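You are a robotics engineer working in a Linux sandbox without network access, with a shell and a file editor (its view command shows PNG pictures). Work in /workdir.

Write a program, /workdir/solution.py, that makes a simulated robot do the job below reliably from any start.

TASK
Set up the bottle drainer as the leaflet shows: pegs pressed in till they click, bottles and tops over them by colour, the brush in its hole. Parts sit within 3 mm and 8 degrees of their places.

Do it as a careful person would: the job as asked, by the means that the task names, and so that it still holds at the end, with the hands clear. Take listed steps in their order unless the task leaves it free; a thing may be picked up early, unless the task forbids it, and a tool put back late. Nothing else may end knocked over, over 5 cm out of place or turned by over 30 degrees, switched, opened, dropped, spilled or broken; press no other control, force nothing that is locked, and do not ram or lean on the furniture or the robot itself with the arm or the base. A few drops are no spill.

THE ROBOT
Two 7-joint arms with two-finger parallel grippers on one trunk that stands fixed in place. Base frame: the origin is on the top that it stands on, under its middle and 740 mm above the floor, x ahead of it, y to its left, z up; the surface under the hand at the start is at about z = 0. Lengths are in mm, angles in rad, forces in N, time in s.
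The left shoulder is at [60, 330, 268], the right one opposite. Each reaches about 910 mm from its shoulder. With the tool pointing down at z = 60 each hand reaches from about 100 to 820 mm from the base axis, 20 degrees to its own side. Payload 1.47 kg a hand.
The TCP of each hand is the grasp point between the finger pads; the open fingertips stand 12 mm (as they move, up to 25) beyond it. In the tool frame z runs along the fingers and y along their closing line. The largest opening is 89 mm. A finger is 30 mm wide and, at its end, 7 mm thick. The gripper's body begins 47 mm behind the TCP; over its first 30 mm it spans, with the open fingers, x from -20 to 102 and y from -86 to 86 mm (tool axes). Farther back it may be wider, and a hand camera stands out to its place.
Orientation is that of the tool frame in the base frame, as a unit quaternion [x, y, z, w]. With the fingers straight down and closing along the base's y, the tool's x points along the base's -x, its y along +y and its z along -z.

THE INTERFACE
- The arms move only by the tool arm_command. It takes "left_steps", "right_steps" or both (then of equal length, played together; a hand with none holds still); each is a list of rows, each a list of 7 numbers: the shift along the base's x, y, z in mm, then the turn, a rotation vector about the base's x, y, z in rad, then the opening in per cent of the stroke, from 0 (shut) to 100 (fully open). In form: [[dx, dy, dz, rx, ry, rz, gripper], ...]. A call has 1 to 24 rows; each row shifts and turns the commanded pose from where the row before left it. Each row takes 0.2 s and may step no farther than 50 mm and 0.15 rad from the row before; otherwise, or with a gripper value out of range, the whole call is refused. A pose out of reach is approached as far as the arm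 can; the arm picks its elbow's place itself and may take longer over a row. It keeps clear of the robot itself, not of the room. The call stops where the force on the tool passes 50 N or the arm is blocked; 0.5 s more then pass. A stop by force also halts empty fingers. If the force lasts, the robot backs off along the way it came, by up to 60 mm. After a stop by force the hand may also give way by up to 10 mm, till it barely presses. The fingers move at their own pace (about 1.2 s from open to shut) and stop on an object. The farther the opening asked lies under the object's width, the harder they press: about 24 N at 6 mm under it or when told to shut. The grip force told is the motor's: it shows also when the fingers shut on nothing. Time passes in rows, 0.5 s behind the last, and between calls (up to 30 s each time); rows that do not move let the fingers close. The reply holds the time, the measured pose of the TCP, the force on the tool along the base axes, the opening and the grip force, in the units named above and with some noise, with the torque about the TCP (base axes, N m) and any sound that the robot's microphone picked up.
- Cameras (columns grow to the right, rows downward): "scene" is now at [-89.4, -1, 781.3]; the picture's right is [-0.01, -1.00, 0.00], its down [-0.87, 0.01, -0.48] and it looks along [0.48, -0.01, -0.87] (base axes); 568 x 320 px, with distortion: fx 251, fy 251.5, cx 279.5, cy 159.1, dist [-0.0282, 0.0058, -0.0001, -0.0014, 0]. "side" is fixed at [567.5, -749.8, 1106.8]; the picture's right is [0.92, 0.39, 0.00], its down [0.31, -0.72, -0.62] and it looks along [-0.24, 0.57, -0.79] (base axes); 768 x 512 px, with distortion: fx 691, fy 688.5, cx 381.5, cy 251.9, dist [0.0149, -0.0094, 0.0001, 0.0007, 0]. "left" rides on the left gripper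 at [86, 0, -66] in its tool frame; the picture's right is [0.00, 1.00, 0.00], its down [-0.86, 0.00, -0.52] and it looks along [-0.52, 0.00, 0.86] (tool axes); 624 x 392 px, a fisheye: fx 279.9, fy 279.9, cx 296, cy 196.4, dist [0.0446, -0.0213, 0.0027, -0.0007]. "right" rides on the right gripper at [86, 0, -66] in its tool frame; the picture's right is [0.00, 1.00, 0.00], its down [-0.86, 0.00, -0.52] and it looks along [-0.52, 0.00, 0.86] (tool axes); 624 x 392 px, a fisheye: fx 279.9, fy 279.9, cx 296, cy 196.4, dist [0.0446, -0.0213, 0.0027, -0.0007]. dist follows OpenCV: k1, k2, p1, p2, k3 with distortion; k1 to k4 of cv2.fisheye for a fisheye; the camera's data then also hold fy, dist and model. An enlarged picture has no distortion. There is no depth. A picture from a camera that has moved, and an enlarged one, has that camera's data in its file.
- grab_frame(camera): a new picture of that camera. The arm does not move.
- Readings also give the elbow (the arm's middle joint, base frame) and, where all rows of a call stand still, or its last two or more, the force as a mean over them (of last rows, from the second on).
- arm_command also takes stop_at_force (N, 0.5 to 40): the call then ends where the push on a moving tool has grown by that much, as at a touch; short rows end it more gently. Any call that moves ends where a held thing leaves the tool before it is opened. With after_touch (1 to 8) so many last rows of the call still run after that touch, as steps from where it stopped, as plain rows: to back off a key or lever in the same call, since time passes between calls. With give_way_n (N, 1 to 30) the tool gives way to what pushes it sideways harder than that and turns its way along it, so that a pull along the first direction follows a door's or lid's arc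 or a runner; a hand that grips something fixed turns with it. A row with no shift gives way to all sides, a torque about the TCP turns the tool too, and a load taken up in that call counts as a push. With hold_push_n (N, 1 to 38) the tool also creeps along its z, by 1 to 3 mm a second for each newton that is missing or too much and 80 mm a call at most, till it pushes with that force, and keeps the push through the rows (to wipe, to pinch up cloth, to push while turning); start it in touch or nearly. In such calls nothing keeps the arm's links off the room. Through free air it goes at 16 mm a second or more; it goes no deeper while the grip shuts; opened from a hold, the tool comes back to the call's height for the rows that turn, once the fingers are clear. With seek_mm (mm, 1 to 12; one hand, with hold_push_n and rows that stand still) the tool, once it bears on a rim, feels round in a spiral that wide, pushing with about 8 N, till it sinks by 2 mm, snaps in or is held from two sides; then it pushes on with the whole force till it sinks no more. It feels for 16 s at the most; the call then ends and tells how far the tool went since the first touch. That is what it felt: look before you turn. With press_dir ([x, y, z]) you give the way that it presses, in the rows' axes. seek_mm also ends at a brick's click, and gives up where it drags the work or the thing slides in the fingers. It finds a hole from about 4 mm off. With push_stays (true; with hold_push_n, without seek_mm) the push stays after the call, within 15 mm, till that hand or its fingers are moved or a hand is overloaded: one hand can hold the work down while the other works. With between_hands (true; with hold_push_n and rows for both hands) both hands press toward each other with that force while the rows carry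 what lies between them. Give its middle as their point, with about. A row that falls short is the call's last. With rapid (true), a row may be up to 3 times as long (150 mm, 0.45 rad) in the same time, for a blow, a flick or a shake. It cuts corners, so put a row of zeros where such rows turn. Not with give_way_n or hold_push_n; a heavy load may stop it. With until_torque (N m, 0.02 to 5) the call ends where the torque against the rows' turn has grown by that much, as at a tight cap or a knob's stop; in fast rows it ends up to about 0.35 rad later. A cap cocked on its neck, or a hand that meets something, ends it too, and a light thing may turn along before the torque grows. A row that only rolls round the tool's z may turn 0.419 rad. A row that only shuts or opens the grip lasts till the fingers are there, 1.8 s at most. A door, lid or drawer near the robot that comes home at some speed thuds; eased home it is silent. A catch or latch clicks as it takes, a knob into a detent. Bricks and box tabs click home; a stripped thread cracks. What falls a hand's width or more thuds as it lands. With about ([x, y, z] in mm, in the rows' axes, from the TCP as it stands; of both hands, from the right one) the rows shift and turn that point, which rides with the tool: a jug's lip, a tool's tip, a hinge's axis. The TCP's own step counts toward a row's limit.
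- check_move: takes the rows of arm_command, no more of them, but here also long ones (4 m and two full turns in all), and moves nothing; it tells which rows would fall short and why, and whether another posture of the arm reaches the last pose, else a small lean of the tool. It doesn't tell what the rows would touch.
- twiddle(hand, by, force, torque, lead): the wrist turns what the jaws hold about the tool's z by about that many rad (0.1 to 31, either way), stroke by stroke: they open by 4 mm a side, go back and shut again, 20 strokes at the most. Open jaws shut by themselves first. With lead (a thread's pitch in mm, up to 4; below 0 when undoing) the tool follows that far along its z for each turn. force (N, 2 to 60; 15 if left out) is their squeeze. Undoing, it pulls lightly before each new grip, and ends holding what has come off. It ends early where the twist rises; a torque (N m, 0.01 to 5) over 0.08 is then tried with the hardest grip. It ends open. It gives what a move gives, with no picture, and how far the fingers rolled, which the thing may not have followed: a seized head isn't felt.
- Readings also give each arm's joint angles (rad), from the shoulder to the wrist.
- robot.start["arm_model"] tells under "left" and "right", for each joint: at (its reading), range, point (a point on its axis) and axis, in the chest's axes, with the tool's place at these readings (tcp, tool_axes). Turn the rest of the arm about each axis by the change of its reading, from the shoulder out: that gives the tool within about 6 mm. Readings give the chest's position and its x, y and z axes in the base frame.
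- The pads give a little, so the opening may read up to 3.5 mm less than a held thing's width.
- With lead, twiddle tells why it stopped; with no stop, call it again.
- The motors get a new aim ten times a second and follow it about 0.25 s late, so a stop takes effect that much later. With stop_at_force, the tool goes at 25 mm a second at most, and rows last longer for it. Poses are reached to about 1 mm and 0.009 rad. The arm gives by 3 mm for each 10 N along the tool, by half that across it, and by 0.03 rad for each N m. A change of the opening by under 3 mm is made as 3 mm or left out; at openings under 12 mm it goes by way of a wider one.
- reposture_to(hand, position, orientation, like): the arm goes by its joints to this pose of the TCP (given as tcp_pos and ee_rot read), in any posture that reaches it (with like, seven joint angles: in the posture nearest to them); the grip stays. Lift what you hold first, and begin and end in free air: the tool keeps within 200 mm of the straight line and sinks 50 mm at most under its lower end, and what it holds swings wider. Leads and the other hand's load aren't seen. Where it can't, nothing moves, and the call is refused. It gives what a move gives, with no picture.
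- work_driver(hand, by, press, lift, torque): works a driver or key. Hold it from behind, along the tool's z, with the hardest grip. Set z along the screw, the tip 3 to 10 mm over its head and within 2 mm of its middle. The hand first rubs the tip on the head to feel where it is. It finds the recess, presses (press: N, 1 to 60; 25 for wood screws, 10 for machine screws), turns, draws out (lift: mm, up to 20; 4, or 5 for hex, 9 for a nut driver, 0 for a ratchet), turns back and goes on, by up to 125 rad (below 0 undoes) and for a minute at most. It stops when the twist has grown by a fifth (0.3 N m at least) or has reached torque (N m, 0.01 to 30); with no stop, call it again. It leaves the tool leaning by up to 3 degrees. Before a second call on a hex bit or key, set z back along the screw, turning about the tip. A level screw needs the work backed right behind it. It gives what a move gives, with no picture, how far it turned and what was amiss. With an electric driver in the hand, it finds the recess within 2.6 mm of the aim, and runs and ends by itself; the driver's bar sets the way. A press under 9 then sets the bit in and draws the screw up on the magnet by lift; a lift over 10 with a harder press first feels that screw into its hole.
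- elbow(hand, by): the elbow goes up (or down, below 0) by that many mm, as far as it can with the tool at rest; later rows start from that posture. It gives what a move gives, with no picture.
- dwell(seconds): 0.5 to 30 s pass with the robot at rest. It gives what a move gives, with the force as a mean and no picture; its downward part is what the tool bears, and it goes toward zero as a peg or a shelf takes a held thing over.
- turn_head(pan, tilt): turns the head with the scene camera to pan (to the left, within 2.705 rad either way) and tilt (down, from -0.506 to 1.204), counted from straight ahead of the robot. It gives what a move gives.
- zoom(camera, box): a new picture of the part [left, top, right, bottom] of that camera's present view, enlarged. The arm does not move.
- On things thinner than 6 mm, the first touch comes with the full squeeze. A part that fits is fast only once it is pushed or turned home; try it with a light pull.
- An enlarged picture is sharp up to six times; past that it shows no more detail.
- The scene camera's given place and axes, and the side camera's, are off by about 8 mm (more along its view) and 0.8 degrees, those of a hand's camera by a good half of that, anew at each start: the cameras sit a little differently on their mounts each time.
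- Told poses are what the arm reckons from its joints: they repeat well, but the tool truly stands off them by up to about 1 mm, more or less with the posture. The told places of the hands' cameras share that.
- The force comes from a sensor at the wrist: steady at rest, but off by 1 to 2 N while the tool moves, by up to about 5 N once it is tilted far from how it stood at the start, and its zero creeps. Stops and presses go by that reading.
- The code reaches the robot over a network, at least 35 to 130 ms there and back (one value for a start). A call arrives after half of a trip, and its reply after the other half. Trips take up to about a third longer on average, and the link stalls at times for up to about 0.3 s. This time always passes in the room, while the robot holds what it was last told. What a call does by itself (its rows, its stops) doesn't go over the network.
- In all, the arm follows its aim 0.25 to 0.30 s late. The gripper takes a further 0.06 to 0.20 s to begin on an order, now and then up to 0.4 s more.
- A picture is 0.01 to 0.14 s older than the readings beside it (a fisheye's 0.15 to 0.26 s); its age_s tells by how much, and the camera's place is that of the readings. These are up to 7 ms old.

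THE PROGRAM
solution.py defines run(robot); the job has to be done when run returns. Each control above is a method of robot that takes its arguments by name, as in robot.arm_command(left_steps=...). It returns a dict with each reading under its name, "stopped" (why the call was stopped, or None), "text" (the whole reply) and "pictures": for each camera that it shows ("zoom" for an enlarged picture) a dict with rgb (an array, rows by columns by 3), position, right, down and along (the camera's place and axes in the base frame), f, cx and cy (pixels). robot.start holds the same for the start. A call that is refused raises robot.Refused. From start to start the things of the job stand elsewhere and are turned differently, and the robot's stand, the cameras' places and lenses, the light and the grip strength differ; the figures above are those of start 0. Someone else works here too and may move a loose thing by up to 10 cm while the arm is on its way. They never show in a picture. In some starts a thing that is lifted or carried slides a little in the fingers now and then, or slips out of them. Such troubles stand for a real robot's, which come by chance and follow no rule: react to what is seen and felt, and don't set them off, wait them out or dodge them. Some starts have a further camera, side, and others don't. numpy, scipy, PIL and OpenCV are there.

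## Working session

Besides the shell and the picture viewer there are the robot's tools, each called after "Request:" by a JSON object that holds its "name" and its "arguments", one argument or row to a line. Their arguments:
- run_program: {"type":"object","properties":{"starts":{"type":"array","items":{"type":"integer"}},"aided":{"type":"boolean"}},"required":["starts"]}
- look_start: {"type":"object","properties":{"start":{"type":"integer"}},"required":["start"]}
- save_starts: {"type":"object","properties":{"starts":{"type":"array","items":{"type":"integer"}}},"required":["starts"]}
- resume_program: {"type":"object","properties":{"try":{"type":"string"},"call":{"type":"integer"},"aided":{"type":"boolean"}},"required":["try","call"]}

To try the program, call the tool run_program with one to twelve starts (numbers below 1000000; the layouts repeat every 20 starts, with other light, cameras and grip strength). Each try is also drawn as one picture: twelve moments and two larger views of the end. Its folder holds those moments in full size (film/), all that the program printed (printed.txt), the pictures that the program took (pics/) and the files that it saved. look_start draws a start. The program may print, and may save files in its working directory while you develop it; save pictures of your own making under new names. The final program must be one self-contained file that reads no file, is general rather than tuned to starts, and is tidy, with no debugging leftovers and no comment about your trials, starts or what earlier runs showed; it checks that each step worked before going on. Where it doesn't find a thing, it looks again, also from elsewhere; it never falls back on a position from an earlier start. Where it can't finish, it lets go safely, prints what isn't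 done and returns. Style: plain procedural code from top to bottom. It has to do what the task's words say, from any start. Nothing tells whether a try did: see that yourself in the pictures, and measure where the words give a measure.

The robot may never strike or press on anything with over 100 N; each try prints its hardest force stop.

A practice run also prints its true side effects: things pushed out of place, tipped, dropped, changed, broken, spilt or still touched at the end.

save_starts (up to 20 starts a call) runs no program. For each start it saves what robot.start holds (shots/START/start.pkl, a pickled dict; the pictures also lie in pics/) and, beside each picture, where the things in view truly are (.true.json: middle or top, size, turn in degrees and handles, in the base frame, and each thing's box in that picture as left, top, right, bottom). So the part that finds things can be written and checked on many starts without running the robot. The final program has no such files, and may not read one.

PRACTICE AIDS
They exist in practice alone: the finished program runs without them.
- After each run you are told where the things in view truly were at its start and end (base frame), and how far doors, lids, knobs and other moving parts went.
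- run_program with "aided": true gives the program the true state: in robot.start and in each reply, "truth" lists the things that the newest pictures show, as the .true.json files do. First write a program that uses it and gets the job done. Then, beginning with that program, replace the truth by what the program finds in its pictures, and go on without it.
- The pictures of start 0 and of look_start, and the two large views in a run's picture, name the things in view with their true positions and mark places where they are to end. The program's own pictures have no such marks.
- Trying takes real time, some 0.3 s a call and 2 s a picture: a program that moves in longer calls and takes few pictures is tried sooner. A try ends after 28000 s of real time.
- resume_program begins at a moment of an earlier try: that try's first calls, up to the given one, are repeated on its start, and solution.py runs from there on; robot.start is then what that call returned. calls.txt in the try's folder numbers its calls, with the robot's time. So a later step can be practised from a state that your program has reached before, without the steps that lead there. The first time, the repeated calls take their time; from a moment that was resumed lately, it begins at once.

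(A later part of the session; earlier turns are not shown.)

```bash
cd /workdir && wc -l src/*.py && cat src/a_head.py src/b_camera.py src/c_motion.py
```

```text
  218 src/a_head.py
   76 src/b_camera.py
  162 src/c_motion.py
  141 src/d_fit.py
  167 src/e_find.py
  294 src/f_plan.py
  154 src/g_look.py
  155 src/h_hands.py
  163 src/i_job.py
    5 src/x1.py
    3 src/x2.py
   30 src/x5.py
    9 src/x6.py
   38 src/x7.py
   73 src/x_dbg.py
   32 src/x_exp.py
   14 src/x_res.py
 1734 total
"""Set up the bottle drainer: long pegs, short pegs, bottles, tops and the brush, in that order.

Lengths are in mm, angles in rad, forces in N.  Every thing is a dict with its kind, foot and axis.
A part is a solid of revolution: its foot is the middle of the end that belongs downward and its axis
runs from there to the other end.  A plate (base, tray, leaflet) has a level axis, its own x.
"""
import functools
import itertools

import cv2
import numpy as np
from scipy.optimize import least_squares
from scipy.spatial.transform import Rotation

UP = np.array([0.0, 0.0, 1.0])
HANDS = ("left", "right")
SIDE = {"left": 1, "right": -1}
STROKE = 89.0

# Plates in their own axes: the corners of the upper face, and holes as (x, y, z, radius).
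# The base's x runs to the brush's end and its y from the FRONT row to the back row.
BASE_TOP, TRAY_FLOOR = 27.0, 4.0
CORNERS = {"base": [(-150, -75, 27), (150, -75, 27), (150, 75, 27), (-150, 75, 27)],
           "tray": [(-100, -140, 12), (100, -140, 12), (100, 140, 12), (-100, 140, 12)],
           "leaflet": [(-210, 0, 0), (210, 0, 0), (210, 137, 270), (-210, 137, 270)]}
HOLES = {"base": [(x, y, 27, 5.2) for y in (36, -40) for x in (-110, -30, 50)] + [(120, 0, 27, 7.4)],
         "tray": [(x, y, 17, 5.5) for y in (10, -80) for x in (-55, 0, 55)] + [(0, 95, 26, 7.4)],
         "leaflet": []}
CORNERS = {kind: np.array(corners, float) for kind, corners in CORNERS.items()}
HOLES = {kind: np.array(holes, float).reshape(-1, 4) for kind, holes in HOLES.items()}

# The parts' profiles as (height over the foot, radius).
TENON = [(0, 0), (0, 3.8), (1.3, 5), (13.7, 5), (13.7, 6.9)]
PROFILES = {
    "long peg": TENON + [(92, 6.9), (94.7, 6.6), (97, 5), (98.5, 2.7), (99, 0)],
    "short peg": TENON + [(33, 6.9), (35.7, 6.6), (38, 5), (39.5, 2.7), (40, 0)],
    "bottle": [(0, 0), (0, 17.7), (13.6, 17.5), (26.4, 25.4), (100.7, 25.2), (104.4, 24), (106, 20.7), (106, 0)],
    "top": [(0, 0), (0, 21.7), (17, 21.9), (17, 15.5), (21, 15.8), (25, 15), (30.4, 12.5), (34.2, 8.1), (38, 5.7),
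            (42, 5.2), (46.3, 5.7), (50, 4.2), (51.2, 0)],
    "brush": [(0, 0), (0, 6.8), (83, 6.8), (96, 4), (97, 15), (150, 15), (150, 0)]}
PROFILES = {kind: np.array(profile, float) for kind, profile in PROFILES.items()}
RING, BRISTLES = 17.5, 95.0                                 # where a top's ring ends and the brush's head begins
SUNK = {"long peg": 14, "short peg": 14, "brush": 21}       # how much of a standing part its hole hides

# Colours as the logarithms of red over green and green over blue, counted from those of the base's wood.
HUES = [("green", -0.42, 0.0), ("green", -0.26, -0.03), ("pink", 0.12, -0.3), ("pink", 0.0, -0.36),
        ("pink", 0.05, -0.22), ("blue", -0.3, -0.46), ("blue", -0.45, -0.6), ("yellow", 0.05, 0.58),
        ("peg", 0.06, 0.08), ("peg", 0.12, 0.18), ("teat", -0.02, 0.18), ("", -0.21, -0.38), ("", -0.14, -0.24),
        ("", -0.07, -0.13), ("", 0.0, -0.02), ("", -0.85, -0.35), ("", 0.42, 0.2)]

# The leaflet's steps as (kind, colour, hole of the base, height of the part's foot over the table).
ROW_COLOURS = ("pink", "green", "blue")
SLOTS = ([("long peg", "peg", hole, 13.0) for hole in range(3)]
         + [("short peg", "peg", hole, 13.0) for hole in range(3, 6)]
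         + [("bottle", colour, hole, BASE_TOP) for hole, colour in enumerate(ROW_COLOURS)]
         + [("top", colour, hole, BASE_TOP) for hole, colour in enumerate(ROW_COLOURS, 3)]
         + [("brush", "yellow", 6, 7.0)])

# A hand camera's place and its right, down and along axes (columns), in the tool's frame.
MOUNT_PLACE = np.array([86.4, 0.0, -66.2])
MOUNT_AXES = np.array([[0, -0.856, -0.517], [1, 0, 0], [0, -0.517, 0.856]])

JOB = {}    # the robot, its newest readings and what has been found out about the scene
ARMS = {hand: {} for hand in HANDS}


class Trouble(Exception):
    """A step did not go as planned."""


# ---------------------------------------------------------------- geometry

def norm(v):
    return np.linalg.norm(v, axis=-1)


def unit(v):
    return v / np.maximum(norm(v), 1e-9)[..., None]


def turn(vector):
    return cv2.Rodrigues(np.asarray(vector, float))[0]


def turn_between(start, end):
    return Rotation.from_matrix(end @ start.T).as_rotvec()


def turn_onto(start, end):
    """The smallest turn that brings one unit vector onto another."""
    normal = np.cross(start, end)
    return turn(unit(normal) * np.arctan2(norm(normal), start @ end))


def heading(angle):
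    return np.array([np.cos(angle), np.sin(angle), 0.0])


def azimuth(vector):
    return np.arctan2(vector[1], vector[0])


def tool_axes(yaw, tilt=0.0):
    """The tool pointing down with its camera on the side of yaw, and the fingers tipped that way by tilt."""
    return turn([0, 0, yaw]) @ turn([0, -tilt, 0]) @ np.diag([1.0, -1.0, -1.0])


def box_corners(middle, half):
    return np.asarray(middle, float) + np.array(list(itertools.product((-1, 1), repeat=3))) * half


def level_grid(middle, half, step, z):
    offsets = np.arange(-half, half + step / 2, step)
    x, y = np.meshgrid(middle[0] + offsets, middle[1] + offsets)
    return np.stack([x, y, np.full_like(x, z)], -1)


# ---------------------------------------------------------------- shapes

def plate_axes(plate):
    return np.column_stack([plate["axis"], np.cross(UP, plate["axis"]), UP])


def on_plate(plate, local):
    return plate["foot"] + np.asarray(local, float)[..., :3] @ plate_axes(plate).T


def over_plate(plate, points):
    local = (points - plate["foot"]) @ plate_axes(plate)
    return np.all(abs(local[..., :2]) < CORNERS[plate["kind"]][2, :2], axis=-1)


def floor_height(points):
    """The height of what a thing at these places rests on."""
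    height = np.zeros(np.shape(points)[:-1])
    for kind, level in (("tray", TRAY_FLOOR), ("base", BASE_TOP)):
        if kind in JOB:
            height = np.where(over_plate(JOB[kind], points), level, height)
    return height


def length(kind):
    return PROFILES[kind][-1, 0] if kind in PROFILES else 0.0


def radius_at(kind, height):
    return np.interp(height, *PROFILES[kind].T, left=-1, right=-1)


def middle_of(thing):
    return thing["foot"] + thing["axis"] * length(thing["kind"]) / 2


def stands(part):
    return part["axis"][2] > 0.8


def beads(part, step=6.0):
    """Points along a part's axis, and its radius at each."""
    heights = np.linspace(1.5, length(part["kind"]) - 1.5, int(length(part["kind"]) / step) + 2)
    return part["foot"] + heights[:, None] * part["axis"], radius_at(part["kind"], heights)


def lowest(part):
    centres, radii = beads(part, 2)
    return min(centres[:, 2] - radii * norm(part["axis"][:2])) - 1.5 * abs(part["axis"][2])


def bounds(part, margin):
    """Corners of boxes that hold a part."""
    centres, radii = beads(part, 30)
    return np.vstack([box_corners(centre, radius + margin) for centre, radius in zip(centres, radii)])


def carried(thing, shift, axes):
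    """A thing that is given in a frame, told in the axes in which that frame is given."""
    return dict(thing, foot=shift + axes @ thing["foot"], axis=axes @ thing["axis"])


def seen_from(thing, shift, axes):
    return carried(thing, -axes.T @ shift, axes.T)


def seated(slot):
    """The part of a slot as it is to sit on the base."""
    kind, colour, hole, level = SLOTS[slot]
    return dict(kind=kind, colour=colour, foot=on_plate(JOB["base"], [*HOLES["base"][hole, :2], level]), axis=UP)


def parts_about():
    """All parts that are known to be on the table, a tray or the base."""
    return JOB["loose"] + [seated(slot) for slot in JOB["filled"]]


def fingertip(width):
    """How far the fingertips stand beyond the TCP."""
    return 25.2 - 13 * ((width - 18) / 71) ** 2


def gripper_boxes(width):
    """Boxes (low and high corner, in the tool's frame): six for the fingers, then the rest of the hand."""
    tip, inner = fingertip(width), width / 2
    half = np.array([[(-15, inner, tip - 15), (15, inner + 7, tip)],
                     [(-9, inner + 7, tip - 15), (9, inner + 13, tip - 9)],
                     [(-15, inner, tip - 40), (15, inner + 13, tip - 15)],
                     [(-12, inner, -47), (12, inner + 30, tip - 36)],
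                     [(-12, inner, -85), (12, 56 + 0.38 * width, tip - 55)]])
    body = [[(-24, -52, -80), (24, 52, -47)], [(-39, -52, -160), (39, 52, -80)], [(-59, -17, -125), (-33, 17, -78)],
            [(73, -17, -102), (112, 17, -61)], [(37, -17, -132), (92, 17, -85)], [(-44, -44, -330), (44, 44, -160)]]
    return np.concatenate([np.sort(np.stack([half, half * [1, -1, 1]], 1).reshape(-1, 2, 3), axis=1), body])


def gripper_gap(points, width):
    """How far points, given in the tool's frame, lie from the gripper."""
    low, high = gripper_boxes(width).transpose(1, 0, 2)
    return norm(np.maximum(np.maximum(low - points[..., None, :], points[..., None, :] - high), 0)).min(-1)


# ---------------------------------------------------------------- pictures

def project(pic, points):
    local = (np.asarray(points, float) - pic["position"]) @ pic["axes"]
    x, y, z = local[..., 0], local[..., 1], local[..., 2]
    k = pic.get("dist")
    if pic.get("model") == "fisheye":
        radius = np.hypot(x, y) + 1e-9
        t = np.arctan2(radius, z)
        scale = t * (1 + k[0] * t ** 2 + k[1] * t ** 4 + k[2] * t ** 6 + k[3] * t ** 8) / radius
    else:
        scale = 1 / np.maximum(z, 1.0)
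        if k is not None:
            r2 = np.minimum((x * x + y * y) * scale ** 2, 4.0)
            scale = scale * (1 + k[0] * r2 + k[1] * r2 ** 2)
    return np.stack([pic["f"] * x * scale + pic["cx"], pic.get("fy", pic["f"]) * y * scale + pic["cy"]], -1)


def rays(pic, pixels):
    """The lines of sight of an enlarged picture's pixels."""
    flat = (np.asarray(pixels, float) - [pic["cx"], pic["cy"]]) / pic["f"]
    return np.concatenate([flat, np.ones_like(flat[..., :1])], -1) @ pic["axes"].T


def at_height(pic, pixels, z):
    sight = rays(pic, pixels)
    return pic["position"] + sight * ((z - pic["position"][2]) / np.minimum(sight[..., 2:], -1e-3))


def in_view(pic, points, margin=2):
    pixels = project(pic, points)
    size = np.array(pic["rgb"].shape[1::-1])
    return np.all((pixels >= margin) & (pixels < size - 1 - margin), axis=-1)


def sample(pic, image, points):
    """What an image that belongs to a picture shows at a two-dimensional array of places."""
    pixels = project(pic, points).astype(np.float32)
    return cv2.remap(image, pixels[..., 0], pixels[..., 1], cv2.INTER_LINEAR, borderMode=cv2.BORDER_REPLICATE)


def mounted(pic, fix):
    """The picture with its hand camera's place corrected by a shift and a small turn on the mount."""
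    tcp, axes = pic["tool"]
    return dict(pic, position=tcp + axes @ (MOUNT_PLACE + fix[:3]), axes=axes @ turn(fix[3:6]) @ MOUNT_AXES)


def prepared(camera, raw):
    pic = dict(raw, camera=camera, position=np.array(raw["position"], float),
               axes=np.column_stack([raw["right"], raw["down"], raw["along"]]))
    if camera in HANDS:
        pic["tool"] = tool_pose(camera)[0], Rotation.from_matrix(pic["axes"] @ MOUNT_AXES.T).as_matrix()
        pic = mounted(dict(pic, width=opening(camera), held=ARMS[camera]["held"]), ARMS[camera]["fix"])
    return pic


def whole_view(camera):
    """A camera's present geometry; a hand camera's follows from the pose of its tool."""
    if camera in HANDS:
        return mounted(dict(JOB["lenses"][camera], tool=tool_pose(camera)), ARMS[camera]["fix"])
    return JOB["lenses"][camera]


def photo(camera, points, pad=4):
    """An enlarged picture that holds the given points as far as the camera sees them."""
    if camera in HANDS:
        come_to_rest(camera)
    view = whole_view(camera)
    size = np.array(view["rgb"].shape[1::-1])
    pixels = project(view, np.reshape(points, (-1, 3)))
    low = np.clip(pixels.min(0) - pad, 0, size - 50)
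    high = np.clip(pixels.max(0) + pad, low + 40, size)
    reply = JOB["robot"].zoom(camera=camera, box=[int(v) for v in (*low, *high)])
    return prepared(camera, reply["pictures"]["zoom"])


# ---------------------------------------------------------------- the arms

def other(hand):
    return HANDS[hand == "left"]


def tool_pose(hand):
    reading = JOB["reading"]
    return np.array(reading[hand + "_tcp_pos"], float), Rotation.from_quat(reading[hand + "_ee_rot"]).as_matrix()


def joints(hand):
    return np.array(JOB["reading"][hand + "_joint angles"], float)


def opening(hand):
    return float(JOB["reading"][hand + "_width"])


def force(hand):
    return np.array(JOB["reading"][hand + "_force"], float)


def forward(hand, q):
    """The tool's pose and each joint's place and axis at the joint angles q."""
    model = ARMS[hand]["model"]
    spin, shift = np.eye(3), JOB["chest"]
    places, axes = [], []
    for point, axis, angle in zip(model["point"], unit(model["axis"]), q - model["at"]):
        places.append(spin @ point + shift)
        axes.append(spin @ axis)
        step = turn(axis * angle)
        shift = shift + spin @ (point - step @ point)
        spin = spin @ step
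    return spin @ model["tcp"] + shift, spin @ model["tool_axes"].T, np.array(places), np.array(axes)


def inverse(hand, tcp, axes, q):
    """Joint angles near q that put the tool at a pose, or None."""
    low, high = ARMS[hand]["model"]["range"].T
    for _ in range(40):
        at, now, places, hinges = forward(hand, q)
        error = np.r_[tcp - at, 200 * turn_between(now, axes)]
        if norm(error) < 0.5:
            return q
        jacobian = np.c_[np.cross(hinges, at - places), 200 * hinges].T
        for _ in range(2):
            step = jacobian.T @ np.linalg.solve(jacobian @ jacobian.T + 50 * np.eye(6), error)
            jacobian = jacobian * ((q + step > low + 0.1) & (q + step < high - 0.1) | (abs(step) > 0.5))
        q = np.clip(q + step * min(1, 0.4 / (abs(step).max() + 1e-9)), low + 0.1, high - 0.1)
    return None


def shoulder(hand):
    return ARMS[hand]["model"]["point"][0] + JOB["chest"]


def bearing(hand, point):
    """The direction in which a point lies from an arm's shoulder."""
    return azimuth(point - shoulder(hand))


def posture(hand, tcp, axes, swing=0.0):
    """Joint angles for a pose with the elbow up, and swung out of the arm's plane by about swing."""
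    q = np.array([-SIDE[hand] * bearing(hand, tcp - 200 * axes[:, 2]) - swing, -0.3, swing, 2.2, 0, 1.2, 0])
    _, now, _, hinges = forward(hand, q)
    q[6] = np.arctan2(np.cross(now[:, 0], axes[:, 0]) @ hinges[6], now[:, 0] @ axes[:, 0])
    return inverse(hand, tcp, axes, q)


def take_reply(hand, reply):
    """Keep a reply's readings and sounds, and notice when a held part has left the fingers."""
    JOB["reading"], held = reply, ARMS[hand]["held"]
    JOB["clicked"] |= "snap" in str(reply.get("heard"))
    if held and opening(hand) < held["width"] - 5:
        ARMS[hand].update(held=None, aim=tool_pose(hand), still=False)
        JOB["hints"].insert(0, tool_pose(hand)[0])
        raise Trouble(f"the {held['kind']} slipped out of the fingers")


def command(hand, rows, **options):
    """Play rows on one arm and keep track of the pose that it aims for; tell whether all were played."""
    arm = ARMS[hand]
    for first in range(0, len(rows), 24):
        chunk = [[float(v) for v in row] for row in rows[first:first + 24]]
        reply = JOB["robot"].arm_command(**{hand + "_steps": chunk}, **options)
        tcp, axes = arm["aim"]
        for row in chunk:
            tcp, axes = tcp + row[:3], turn(row[3:6]) @ axes
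        arm["aim"], arm["grip"] = (tcp, axes), chunk[-1][6]
        arm["still"] = not np.any(np.array(chunk)[-2:, :6]) and not reply["stopped"] and not options
        take_reply(hand, reply)
        if reply["stopped"]:
            arm["aim"] = tool_pose(hand)
            return False
    return True


def rest_rows(hand, count):
    return [[0] * 6 + [ARMS[hand]["grip"]]] * count


def come_to_rest(hand):
    if not ARMS[hand]["still"]:
        command(hand, rest_rows(hand, 2))


def rows_through(hand, poses, step, spin=0.14):
    """Rows from the present aim through a list of poses; a pose that is repeated makes a pause."""
    tcp, axes = ARMS[hand]["aim"]
    rows = []
    for goal, goal_axes in poses:
        shift, twist = goal - tcp, turn_between(axes, goal_axes)
        count = int(np.ceil(max(norm(shift) / step, norm(twist) / spin, 1e-6)))
        rows += [[*(shift / count), *(twist / count), ARMS[hand]["grip"]]] * count
        tcp, axes = goal, goal_axes
    return rows


def move(hand, tcp, axes=None, step=25.0, **options):
    axes = ARMS[hand]["aim"][1] if axes is None else axes
    return command(hand, rows_through(hand, [(tcp, axes)], step), **options)


def set_opening(hand, width):
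    grip = float(np.clip(100 * width / STROKE, 0, 100))
    if grip != ARMS[hand]["grip"]:
        command(hand, [[0] * 6 + [grip]])


def verdict(hand, poses):
    """What the robot says about reaching these poses one after the other."""
    rows = [[float(v) for v in row] for row in rows_through(hand, poses, np.inf, np.inf)]
    return JOB["robot"].check_move(**{hand + "_steps": rows})["text"]


def in_reach(hand, poses):
    return "would fall short" not in verdict(hand, poses)


def reposture(hand, tcp, axes, q):
    try:
        reply = JOB["robot"].reposture_to(hand=hand, position=tcp.tolist(), like=q.tolist(),
                                          orientation=Rotation.from_matrix(axes).as_quat().tolist())
    except JOB["robot"].Refused as refusal:
        raise Trouble(f"the {hand} arm cannot get there: {refusal}") from None
    take_reply(hand, reply)
    ARMS[hand].update(aim=tool_pose(hand), still=False)


def wake(robot):
    start = robot.start
    JOB.clear()
    JOB.update(robot=robot, reading=start, chest=np.array(start["chest position"], float), loose=[], filled=[],
               hints=[], barred=[], wood={}, clicked=False)
    for hand, arm in ARMS.items():
        arm.clear()
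        arm.update(model={key: np.array(value, float) for key, value in start["arm_model"][hand].items()},
                   aim=tool_pose(hand), grip=100.0, still=True, fix=np.zeros(6), held=None, parked=False)
    JOB["lenses"] = {camera: prepared(camera, start["pictures"][camera]) for camera in HANDS + ("scene",)}
```

```bash
cd /workdir && cat src/d_fit.py src/e_find.py
```

```text
# ---------------------------------------------------------------- fitting outlines to edges

def tones(pic):
    """Brightness, red over green and green over blue, all as logarithms."""
    if "tones" not in pic:
        smooth = cv2.GaussianBlur(pic["rgb"].astype(np.float32), (0, 0), 1.0)
        pic["tones"] = np.log(smooth + 8) @ np.array([[0.3, 1, 0], [0.5, -1, 1], [0.2, 0, -1]], np.float32)
    return pic["tones"]


def edge_map(pic, blur=0):
    """Edges as vectors at twice the angle of their normal; a clear edge has a length of about one."""
    if ("edges", blur) not in pic:
        image = tones(pic) * np.array([1, 3, 2], np.float32)
        image[..., 1:] = cv2.GaussianBlur(image[..., 1:], (0, 0), 0.8)
        gx, gy = cv2.Scharr(image, -1, 1, 0) / 32, cv2.Scharr(image, -1, 0, 1) / 32
        field = np.dstack([(gx * gx - gy * gy).sum(2), 2 * (gx * gy).sum(2)])
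        field = cv2.GaussianBlur(field, (0, 0), 0.6)
        strength = norm(field)
        floor = 4 * np.median(strength) + 5e-5
        field /= (cv2.dilate(strength, np.ones((7, 7), np.uint8)) + floor)[..., None]
        if blur:
            field = cv2.GaussianBlur(field, (0, 0), blur) * np.hypot(1, blur / 1.2)
        pic["edges", blur] = field.astype(np.float32)
    return pic["edges", blur]


def edge_response(pic, points, across, places, blur=0):
    """How well edges that face along `across` at points are met at each point's row of places."""
    normal = unit(project(pic, points + across) - project(pic, points))
    doubled = np.c_[normal[:, 0] ** 2 - normal[:, 1] ** 2, 2 * normal[:, 0] * normal[:, 1]]
    return np.einsum("ijk,ik->ij", sample(pic, edge_map(pic, blur), places), doubled)


def part_outline(part, eye):
    """Points of a part's silhouette as seen from eye, and the silhouette's direction at each."""
    kind, foot, axis = part["kind"], part["foot"], part["axis"]
    profile = PROFILES[kind]
    rise = (eye - foot) @ axis
    front = unit(eye - foot - rise * axis + 1e-6)
    side, distance = np.cross(axis, front), (eye - foot) @ front
    run = np.diff(profile, axis=0)
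    limits = (run[:, 0] * profile[1:, 1] - run[:, 1] * (profile[1:, 0] - rise)) / (run[:, 0] * distance + 1e-6)
    rows = []
    for start, step, limit, onward in zip(profile, run, limits, [*limits[1:], limits[-1]]):
        count = round(np.hypot(*step) / 2.5)
        if abs(limit) < 1:
            rows += [(*(start + step * (i + 0.5) / count), way * np.arccos(limit), *step, 0)
                     for i in range(count) for way in (-1, 1)]
        low, high = np.sort(np.arccos(np.clip([limit, onward], -1, 1)))
        count = round((high - low) * (start + step)[1] / 2)
        rows += [(*(start + step), way * (low + (high - low) * (i + 0.5) / count), 0, 0, 1)
                 for i in range(count) for way in (-1, 1)]
    height, radius, angle, climb, widen, circle = np.array(rows).T[..., None]
    outward = np.cos(angle) * front + np.sin(angle) * side
    points = foot + height * axis + radius * outward
    ahead = points[:, None] + unit(eye - points)[:, None] * np.geomspace(1.5, 60, 14)[:, None] - foot
    level = ahead @ axis
    keep = np.all(norm(ahead - level[..., None] * axis) > radius_at(kind, level) - 0.4, axis=1)
    if stands(part) and not part.get("lifted"):
        keep &= height[:, 0] > SUNK.get(kind, -1)
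    if kind == "brush":
        keep &= height[:, 0] < BRISTLES
    return points[keep], (climb * axis + widen * outward + circle * np.cross(axis, outward))[keep]


def plate_outline(plate):
    """Points of a plate's edges and holes, and the outline's direction at each."""
    corners, points, directions = CORNERS[plate["kind"]], [], []
    for start, end in zip(corners, np.roll(corners, -1, 0)):
        shares = np.linspace(0.08, 0.92, int(norm(end - start) / 8))
        points += [start + share * (end - start) for share in shares]
        directions += [unit(end - start)] * len(shares)
    for hole, angle in itertools.product(HOLES[plate["kind"]], np.arange(16) * np.pi / 8):
        points.append(hole[:3] + hole[3] * heading(angle))
        directions.append(heading(angle + np.pi / 2))
    return on_plate(plate, points), np.array(directions) @ plate_axes(plate).T


def unhidden(pic, points, thing):
    """Which points of a thing a picture shows past the fingers and the other parts."""
    keep, sight = in_view(pic, points), unit(pic["position"] - points)
    others = parts_about()
    if "tool" in pic:
        tcp, axes = pic["tool"]
        local, back = (points - tcp) @ axes, sight @ axes
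        travel = np.maximum((np.array([-13, 0, 13]) - local[:, :1]) / np.maximum(back[:, :1], 0.01), 0)
        keep &= gripper_gap(local[:, None] + travel[..., None] * back[:, None], pic["width"]).min(1) > 1
        if pic["held"] and not thing.get("lifted"):
            others = others + [carried(pic["held"], tcp, axes)]
    for part in others:
        if part["kind"] == thing["kind"] and norm(middle_of(part) - middle_of(thing)) < 12:
            continue
        centres, radii = beads(part)
        offsets = centres - points[:, None]
        along = np.einsum("ijk,ik->ij", offsets, sight)
        keep &= np.all((along < 0) | (norm(offsets) ** 2 - along ** 2 > (radii + 1) ** 2), axis=1)
    return keep


def visible_outline(pic, thing):
    """The points of an outline that a picture shows, with the unit vectors across the outline."""
    points, directions = part_outline(thing, pic["position"]) if thing["kind"] in PROFILES else plate_outline(thing)
    keep = unhidden(pic, points, thing)
    return points[keep], unit(np.cross(points - pic["position"], directions))[keep]


def moved(thing, twist, pivot):
    spin = turn(twist[3:])
    return dict(thing, foot=pivot + spin @ (thing["foot"] - pivot) + twist[:3], axis=spin @ thing["axis"])


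def settle(pics, thing, freedom, reach=6.0):
    """Fit a thing's outline to the edges in pictures.

    The rows of freedom are the twists that it may make, each as large as is plausible.
    The result's score is the share of its outline that lies on edges, in the worst picture.
    """
    pivot, amounts, fitted = middle_of(thing), np.zeros(len(freedom)), thing
    for spread in np.r_[np.geomspace(reach / 2, 0.4, 7), 0.4, 0.4]:
        matrix, pull, scores = np.eye(len(freedom)), -amounts, []
        for pic in pics:
            points, across = visible_outline(pic, fitted)
            if len(points) < 8:
                scores.append(0.0)
                continue
            pixel = norm(points - pic["position"]).mean() / pic["f"]
            width = max(spread, 0.9 * pixel)
            offsets = np.linspace(-2.5, 2.5, 21 + 2 * int(width / pixel)) * width
            found = edge_response(pic, points, across, points[:, None] + offsets[:, None] * across[:, None])
            weights = np.maximum(found, 0) ** 3 * np.exp(-0.5 * (offsets / width) ** 2)
            gap = weights @ offsets / (weights.sum(1) + 1e-9)
            trust = weights.max(1) / (weights.max(1) + 0.05) / (4 * width ** 2)
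            slope = np.c_[across, np.cross(points - pivot - (amounts @ freedom)[:3], across)] @ freedom.T
            matrix, pull = matrix + slope.T @ (slope * trust[:, None]), pull + slope.T @ (trust * gap) * 1.3
            scores.append(np.clip(found[:, abs(offsets) < 1.6 * width].max(1), 0, 0.7).mean() / 0.7)
        amounts = amounts + np.linalg.solve(matrix, pull)
        fitted = moved(thing, amounts @ freedom, pivot)
    return dict(fitted, score=min(scores))


# ---------------------------------------------------------------- finding things in pictures

PLATE_FREEDOM = np.diag([8, 8, 0, 0, 0, 0.05])


def note_wood(pic, base):
    """Take the base's colour in a picture as that camera's reference."""
    local = level_grid([0, 0], 55, 5, BASE_TOP) * [2.4, 1, 1]
    shown = in_view(pic, on_plate(base, local))
    JOB["wood"][pic["camera"]] = np.median(sample(pic, tones(pic), on_plate(base, local))[shown], axis=0)[1:]


def hue_mask(pic, *names):
    if "hues" not in pic:
        chroma = cv2.GaussianBlur(tones(pic)[..., 1:], (0, 0), 1.0) - JOB["wood"][pic["camera"]]
        pic["hues"] = np.argmin([cv2.magnitude(chroma[..., 0] - a, chroma[..., 1] - b) for _, a, b in HUES], axis=0)
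    return np.array([hue[0] in names for hue in HUES], np.float32)[pic["hues"]]


def colour_share(pic, part):
    """How much of the inside of a part's outline has the part's colours."""
    points, across = visible_outline(pic, part)
    if len(points) < 8:
        return 0.0
    heights = (points - part["foot"]) @ part["axis"]
    core = part["foot"] + np.clip(heights, 3, length(part["kind"]) - 3)[:, None] * part["axis"]
    inward = 4.5 * across * np.sign(((core - points) * across).sum(1, keepdims=True))
    names = ("peg", "teat") if part["colour"] == "peg" else (part["colour"],)
    inside, outside = sample(pic, hue_mask(pic, *names), np.stack([points + inward, points - inward]))
    if part["kind"] != "top":
        return np.mean(inside - 0.6 * outside)
    teat = sample(pic, hue_mask(pic, "teat", "peg"), core[None])[0]
    return min(shares.mean() for shares in (inside[heights < RING], teat[heights > RING]) if len(shares))


def freedom_of(part, height):
    """The ways in which a part that is at rest may be off; height is the doubt about its level."""
    if stands(part):
        return np.diag([6, 6, height, 0.004, 0.004, 0])
    pitch = 0.15 if part["kind"] in ("top", "brush") else 0.02
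    return np.vstack([np.diag([6, 6, height, 0, 0, 0.3]), np.r_[0, 0, 0, pitch * np.cross(UP, part["axis"])]])


def fit_part(pics, part, doubt):
    """A resting part's pose refined in pictures; its score is zero where its colours or its level are wrong."""
    part = settle(pics, part, freedom_of(part, doubt))
    if part["score"] < 0.45 or np.mean([colour_share(pic, part) for pic in pics]) < 0.35:
        return dict(part, score=0.0)
    floor = floor_height(middle_of(part))
    drop = min((lowest(part) - level for level in (floor, max(floor, TRAY_FLOOR))), key=abs)
    if abs(drop) > 6:
        return dict(part, score=0.0)
    sight = unit(middle_of(part) - pics[0]["position"])
    ways = [dict(part, foot=part["foot"] - drop * sight / sight[2])]
    if not stands(part) and part["kind"] not in ("top", "brush"):
        ways.append(dict(part, foot=2 * middle_of(ways[0]) - ways[0]["foot"], axis=-part["axis"]))
    return max((settle(pics, way, freedom_of(way, 0.2), 4) for way in ways), key=lambda way: way["score"])


def scan(pic, thing, shifts, blur):
    """How well a thing's outline lies on edges when it is shifted by each of the shifts."""
    points, directions = part_outline(thing, pic["position"]) if thing["kind"] in PROFILES else plate_outline(thing)
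    if len(points) < 8:
        return np.zeros(len(shifts))
    some = np.linspace(0, len(points) - 1, min(len(points), 48)).astype(int)
    points, across = points[some], unit(np.cross(points - pic["position"], directions))[some]
    return edge_response(pic, points, across, points[:, None] + shifts, blur).mean(0)


def resting_poses(kind, lying):
    """How a part may rest: its axis, the height of its coloured spot over the floor and over its foot."""
    spot = {"top": 12, "brush": 45}.get(kind, 0.6 * length(kind))
    if not lying:
        return [(UP, spot, spot)]
    pitch, level = {"top": (-0.15, 21), "brush": (0.085, 10.6)}.get(kind, (0, PROFILES[kind][:, 1].max()))
    angles = np.linspace(0, 2 * np.pi, int(0.6 * length(kind)), endpoint=False)
    return [(unit(heading(angle) + pitch * UP), level, spot) for angle in angles]


def guesses(pic, kind, colour, middle, half, lying):
    """The likeliest poses of a part around a place."""
    poses, step, tile = resting_poses(kind, lying), 3 if kind in ("bottle", "top") else 2, 100 if lying else 36
    grid = level_grid(middle, half, step, poses[0][1] + 2)
    grid[..., 2] += floor_height(grid)
    mask = sample(pic, hue_mask(pic, colour), grid) * in_view(pic, grid)
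    size, least = {"bottle": (11, 0.55), "top": (15, 0.25)}.get(kind, (4, 0.5))
    places = grid[cv2.blur(mask, (size, size)) > least]
    blur = round(0.6 * step * pic["f"] / norm(pic["position"] - middle), 1)
    tiles, found = np.unique(places[:, :2] // tile, axis=0, return_inverse=True)[1].ravel(), []
    for index in np.unique(tiles):
        group = places[tiles == index]
        for axis, _, spot in poses:
            part = dict(kind=kind, colour=colour, foot=group.mean(0) - spot * axis, axis=axis)
            scores = scan(pic, part, group - group.mean(0), blur)
            found += [(scores[i], dict(part, foot=group[i] - spot * axis)) for i in np.argsort(-scores)[:12]]
    best = []
    for score, part in sorted(found, key=lambda pair: -pair[0])[:400]:
        if score > 0.2 and len(best) < 8 and all(
                norm(part["foot"] - seen["foot"]) + norm(middle_of(part) - middle_of(seen)) > 20 for seen in best):
            best.append(part)
    return best


def overlap(part, other):
    """Whether two parts would take up the same room; bottles and tops are hollow and go over pegs."""
    if part["kind"] in ("bottle", "top") and other["colour"] == "peg" and "score" not in other:
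        return False
    (centres, radii), (other_centres, other_radii) = beads(part), beads(other)
    return np.any(norm(centres[:, None] - other_centres) < 0.6 * (radii[:, None] + other_radii))


def missing_sorts():
    """The (kind, colour) of each part that has not been found, the tall ones first."""
    sorts = [slot[:2] for slot in SLOTS]
    for part in parts_about() + [arm["held"] for arm in ARMS.values() if arm["held"]]:
        sorts.remove((part["kind"], part["colour"]))
    return sorted(sorts, key=lambda sort: -length(sort[0]))


def find_parts(pics, middle, half):
    """Add to the loose parts those missing ones that two pictures agree on."""
    for kind, colour in dict.fromkeys(missing_sorts()):
        found = [fit_part(pics, guess, 3) for pic, lying in itertools.product(pics, (False, True))
                 for guess in guesses(pic, kind, colour, middle, half, lying)]
        for part in sorted(found, key=lambda part: -part["score"]):
            shown = [unhidden(pic, beads(part)[0], part).mean() for pic in pics]
            if (part["score"] > 0.6 and (kind, colour) in missing_sorts() and min(shown) > 0.3
                    and not any(overlap(part, known) for known in parts_about())):
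                JOB["loose"].append(part)


def find_plate(pic, kind, middle, half):
    """The best match for the base or the peg tray around a place, by its edges and its open holes."""
    yaws = azimuth(JOB[kind]["axis"]) + np.radians(range(-60, 61, 2)) if kind in JOB else np.radians(range(0, 360, 2))
    step, holes = 2.0, HOLES[kind]
    grid = level_grid(middle, half + 180, step, holes[0, 2])
    shown = cv2.erode(in_view(pic, grid).astype(np.float32), np.ones((9, 9), np.uint8))
    flat = {"rgb": cv2.resize(sample(pic, pic["rgb"], level_grid(middle, half + 180, step / 2, holes[0, 2])),
                              grid.shape[:2], interpolation=cv2.INTER_AREA)}
    dark = np.clip(4 * (cv2.GaussianBlur(tones(flat)[..., 0], (0, 0), 3) - tones(flat)[..., 0]), -1, 1)
    field = np.dstack([edge_map(flat, 0.8), dark]) * shown[..., None]
    found = []
    for yaw in yaws:
        plate = dict(kind=kind, foot=np.zeros(3), axis=heading(yaw))
        points, directions = (values[:-16 * len(holes)] for values in plate_outline(plate))
        pattern = np.zeros((181, 181, 3), np.float32)
        x, y = np.round(points[:, :2].T / step + 90).astype(int)
        pattern[y, x, :2] = -np.c_[directions[:, 0] ** 2 - directions[:, 1] ** 2, 2 * directions[:, :2].prod(1)]
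        x, y = np.round(on_plate(plate, holes)[:, :2].T / step + 90).astype(int)
        pattern[y, x, 2] = 14
        _, score, _, (x, y) = cv2.minMaxLoc(cv2.matchTemplate(field, pattern, cv2.TM_CCORR))
        found.append((score, dict(plate, foot=grid[y + 90, x + 90] * [1, 1, 0])))
    best = [plate for _, plate in sorted(found, key=lambda pair: -pair[0])[:6]]
    return max((settle([pic], plate, PLATE_FREEDOM) for plate in best), key=lambda plate: plate["score"])


def find_leaflet(pic):
    """The leaflet, which stands ahead of the robot and faces it."""
    shifts = level_grid([0, 0], 420, 4, 0)[:, 55:-55].reshape(-1, 3)
    found = []
    for yaw in np.radians(np.arange(-105, -74, 3)):
        leaflet = dict(kind="leaflet", foot=np.array([520.0, 0, 0]), axis=heading(yaw))
        scores = scan(pic, leaflet, shifts, 1.0)
        found.append(settle([pic], dict(leaflet, foot=leaflet["foot"] + shifts[scores.argmax()]), PLATE_FREEDOM, 10))
    return max(found, key=lambda leaflet: leaflet["score"])
```

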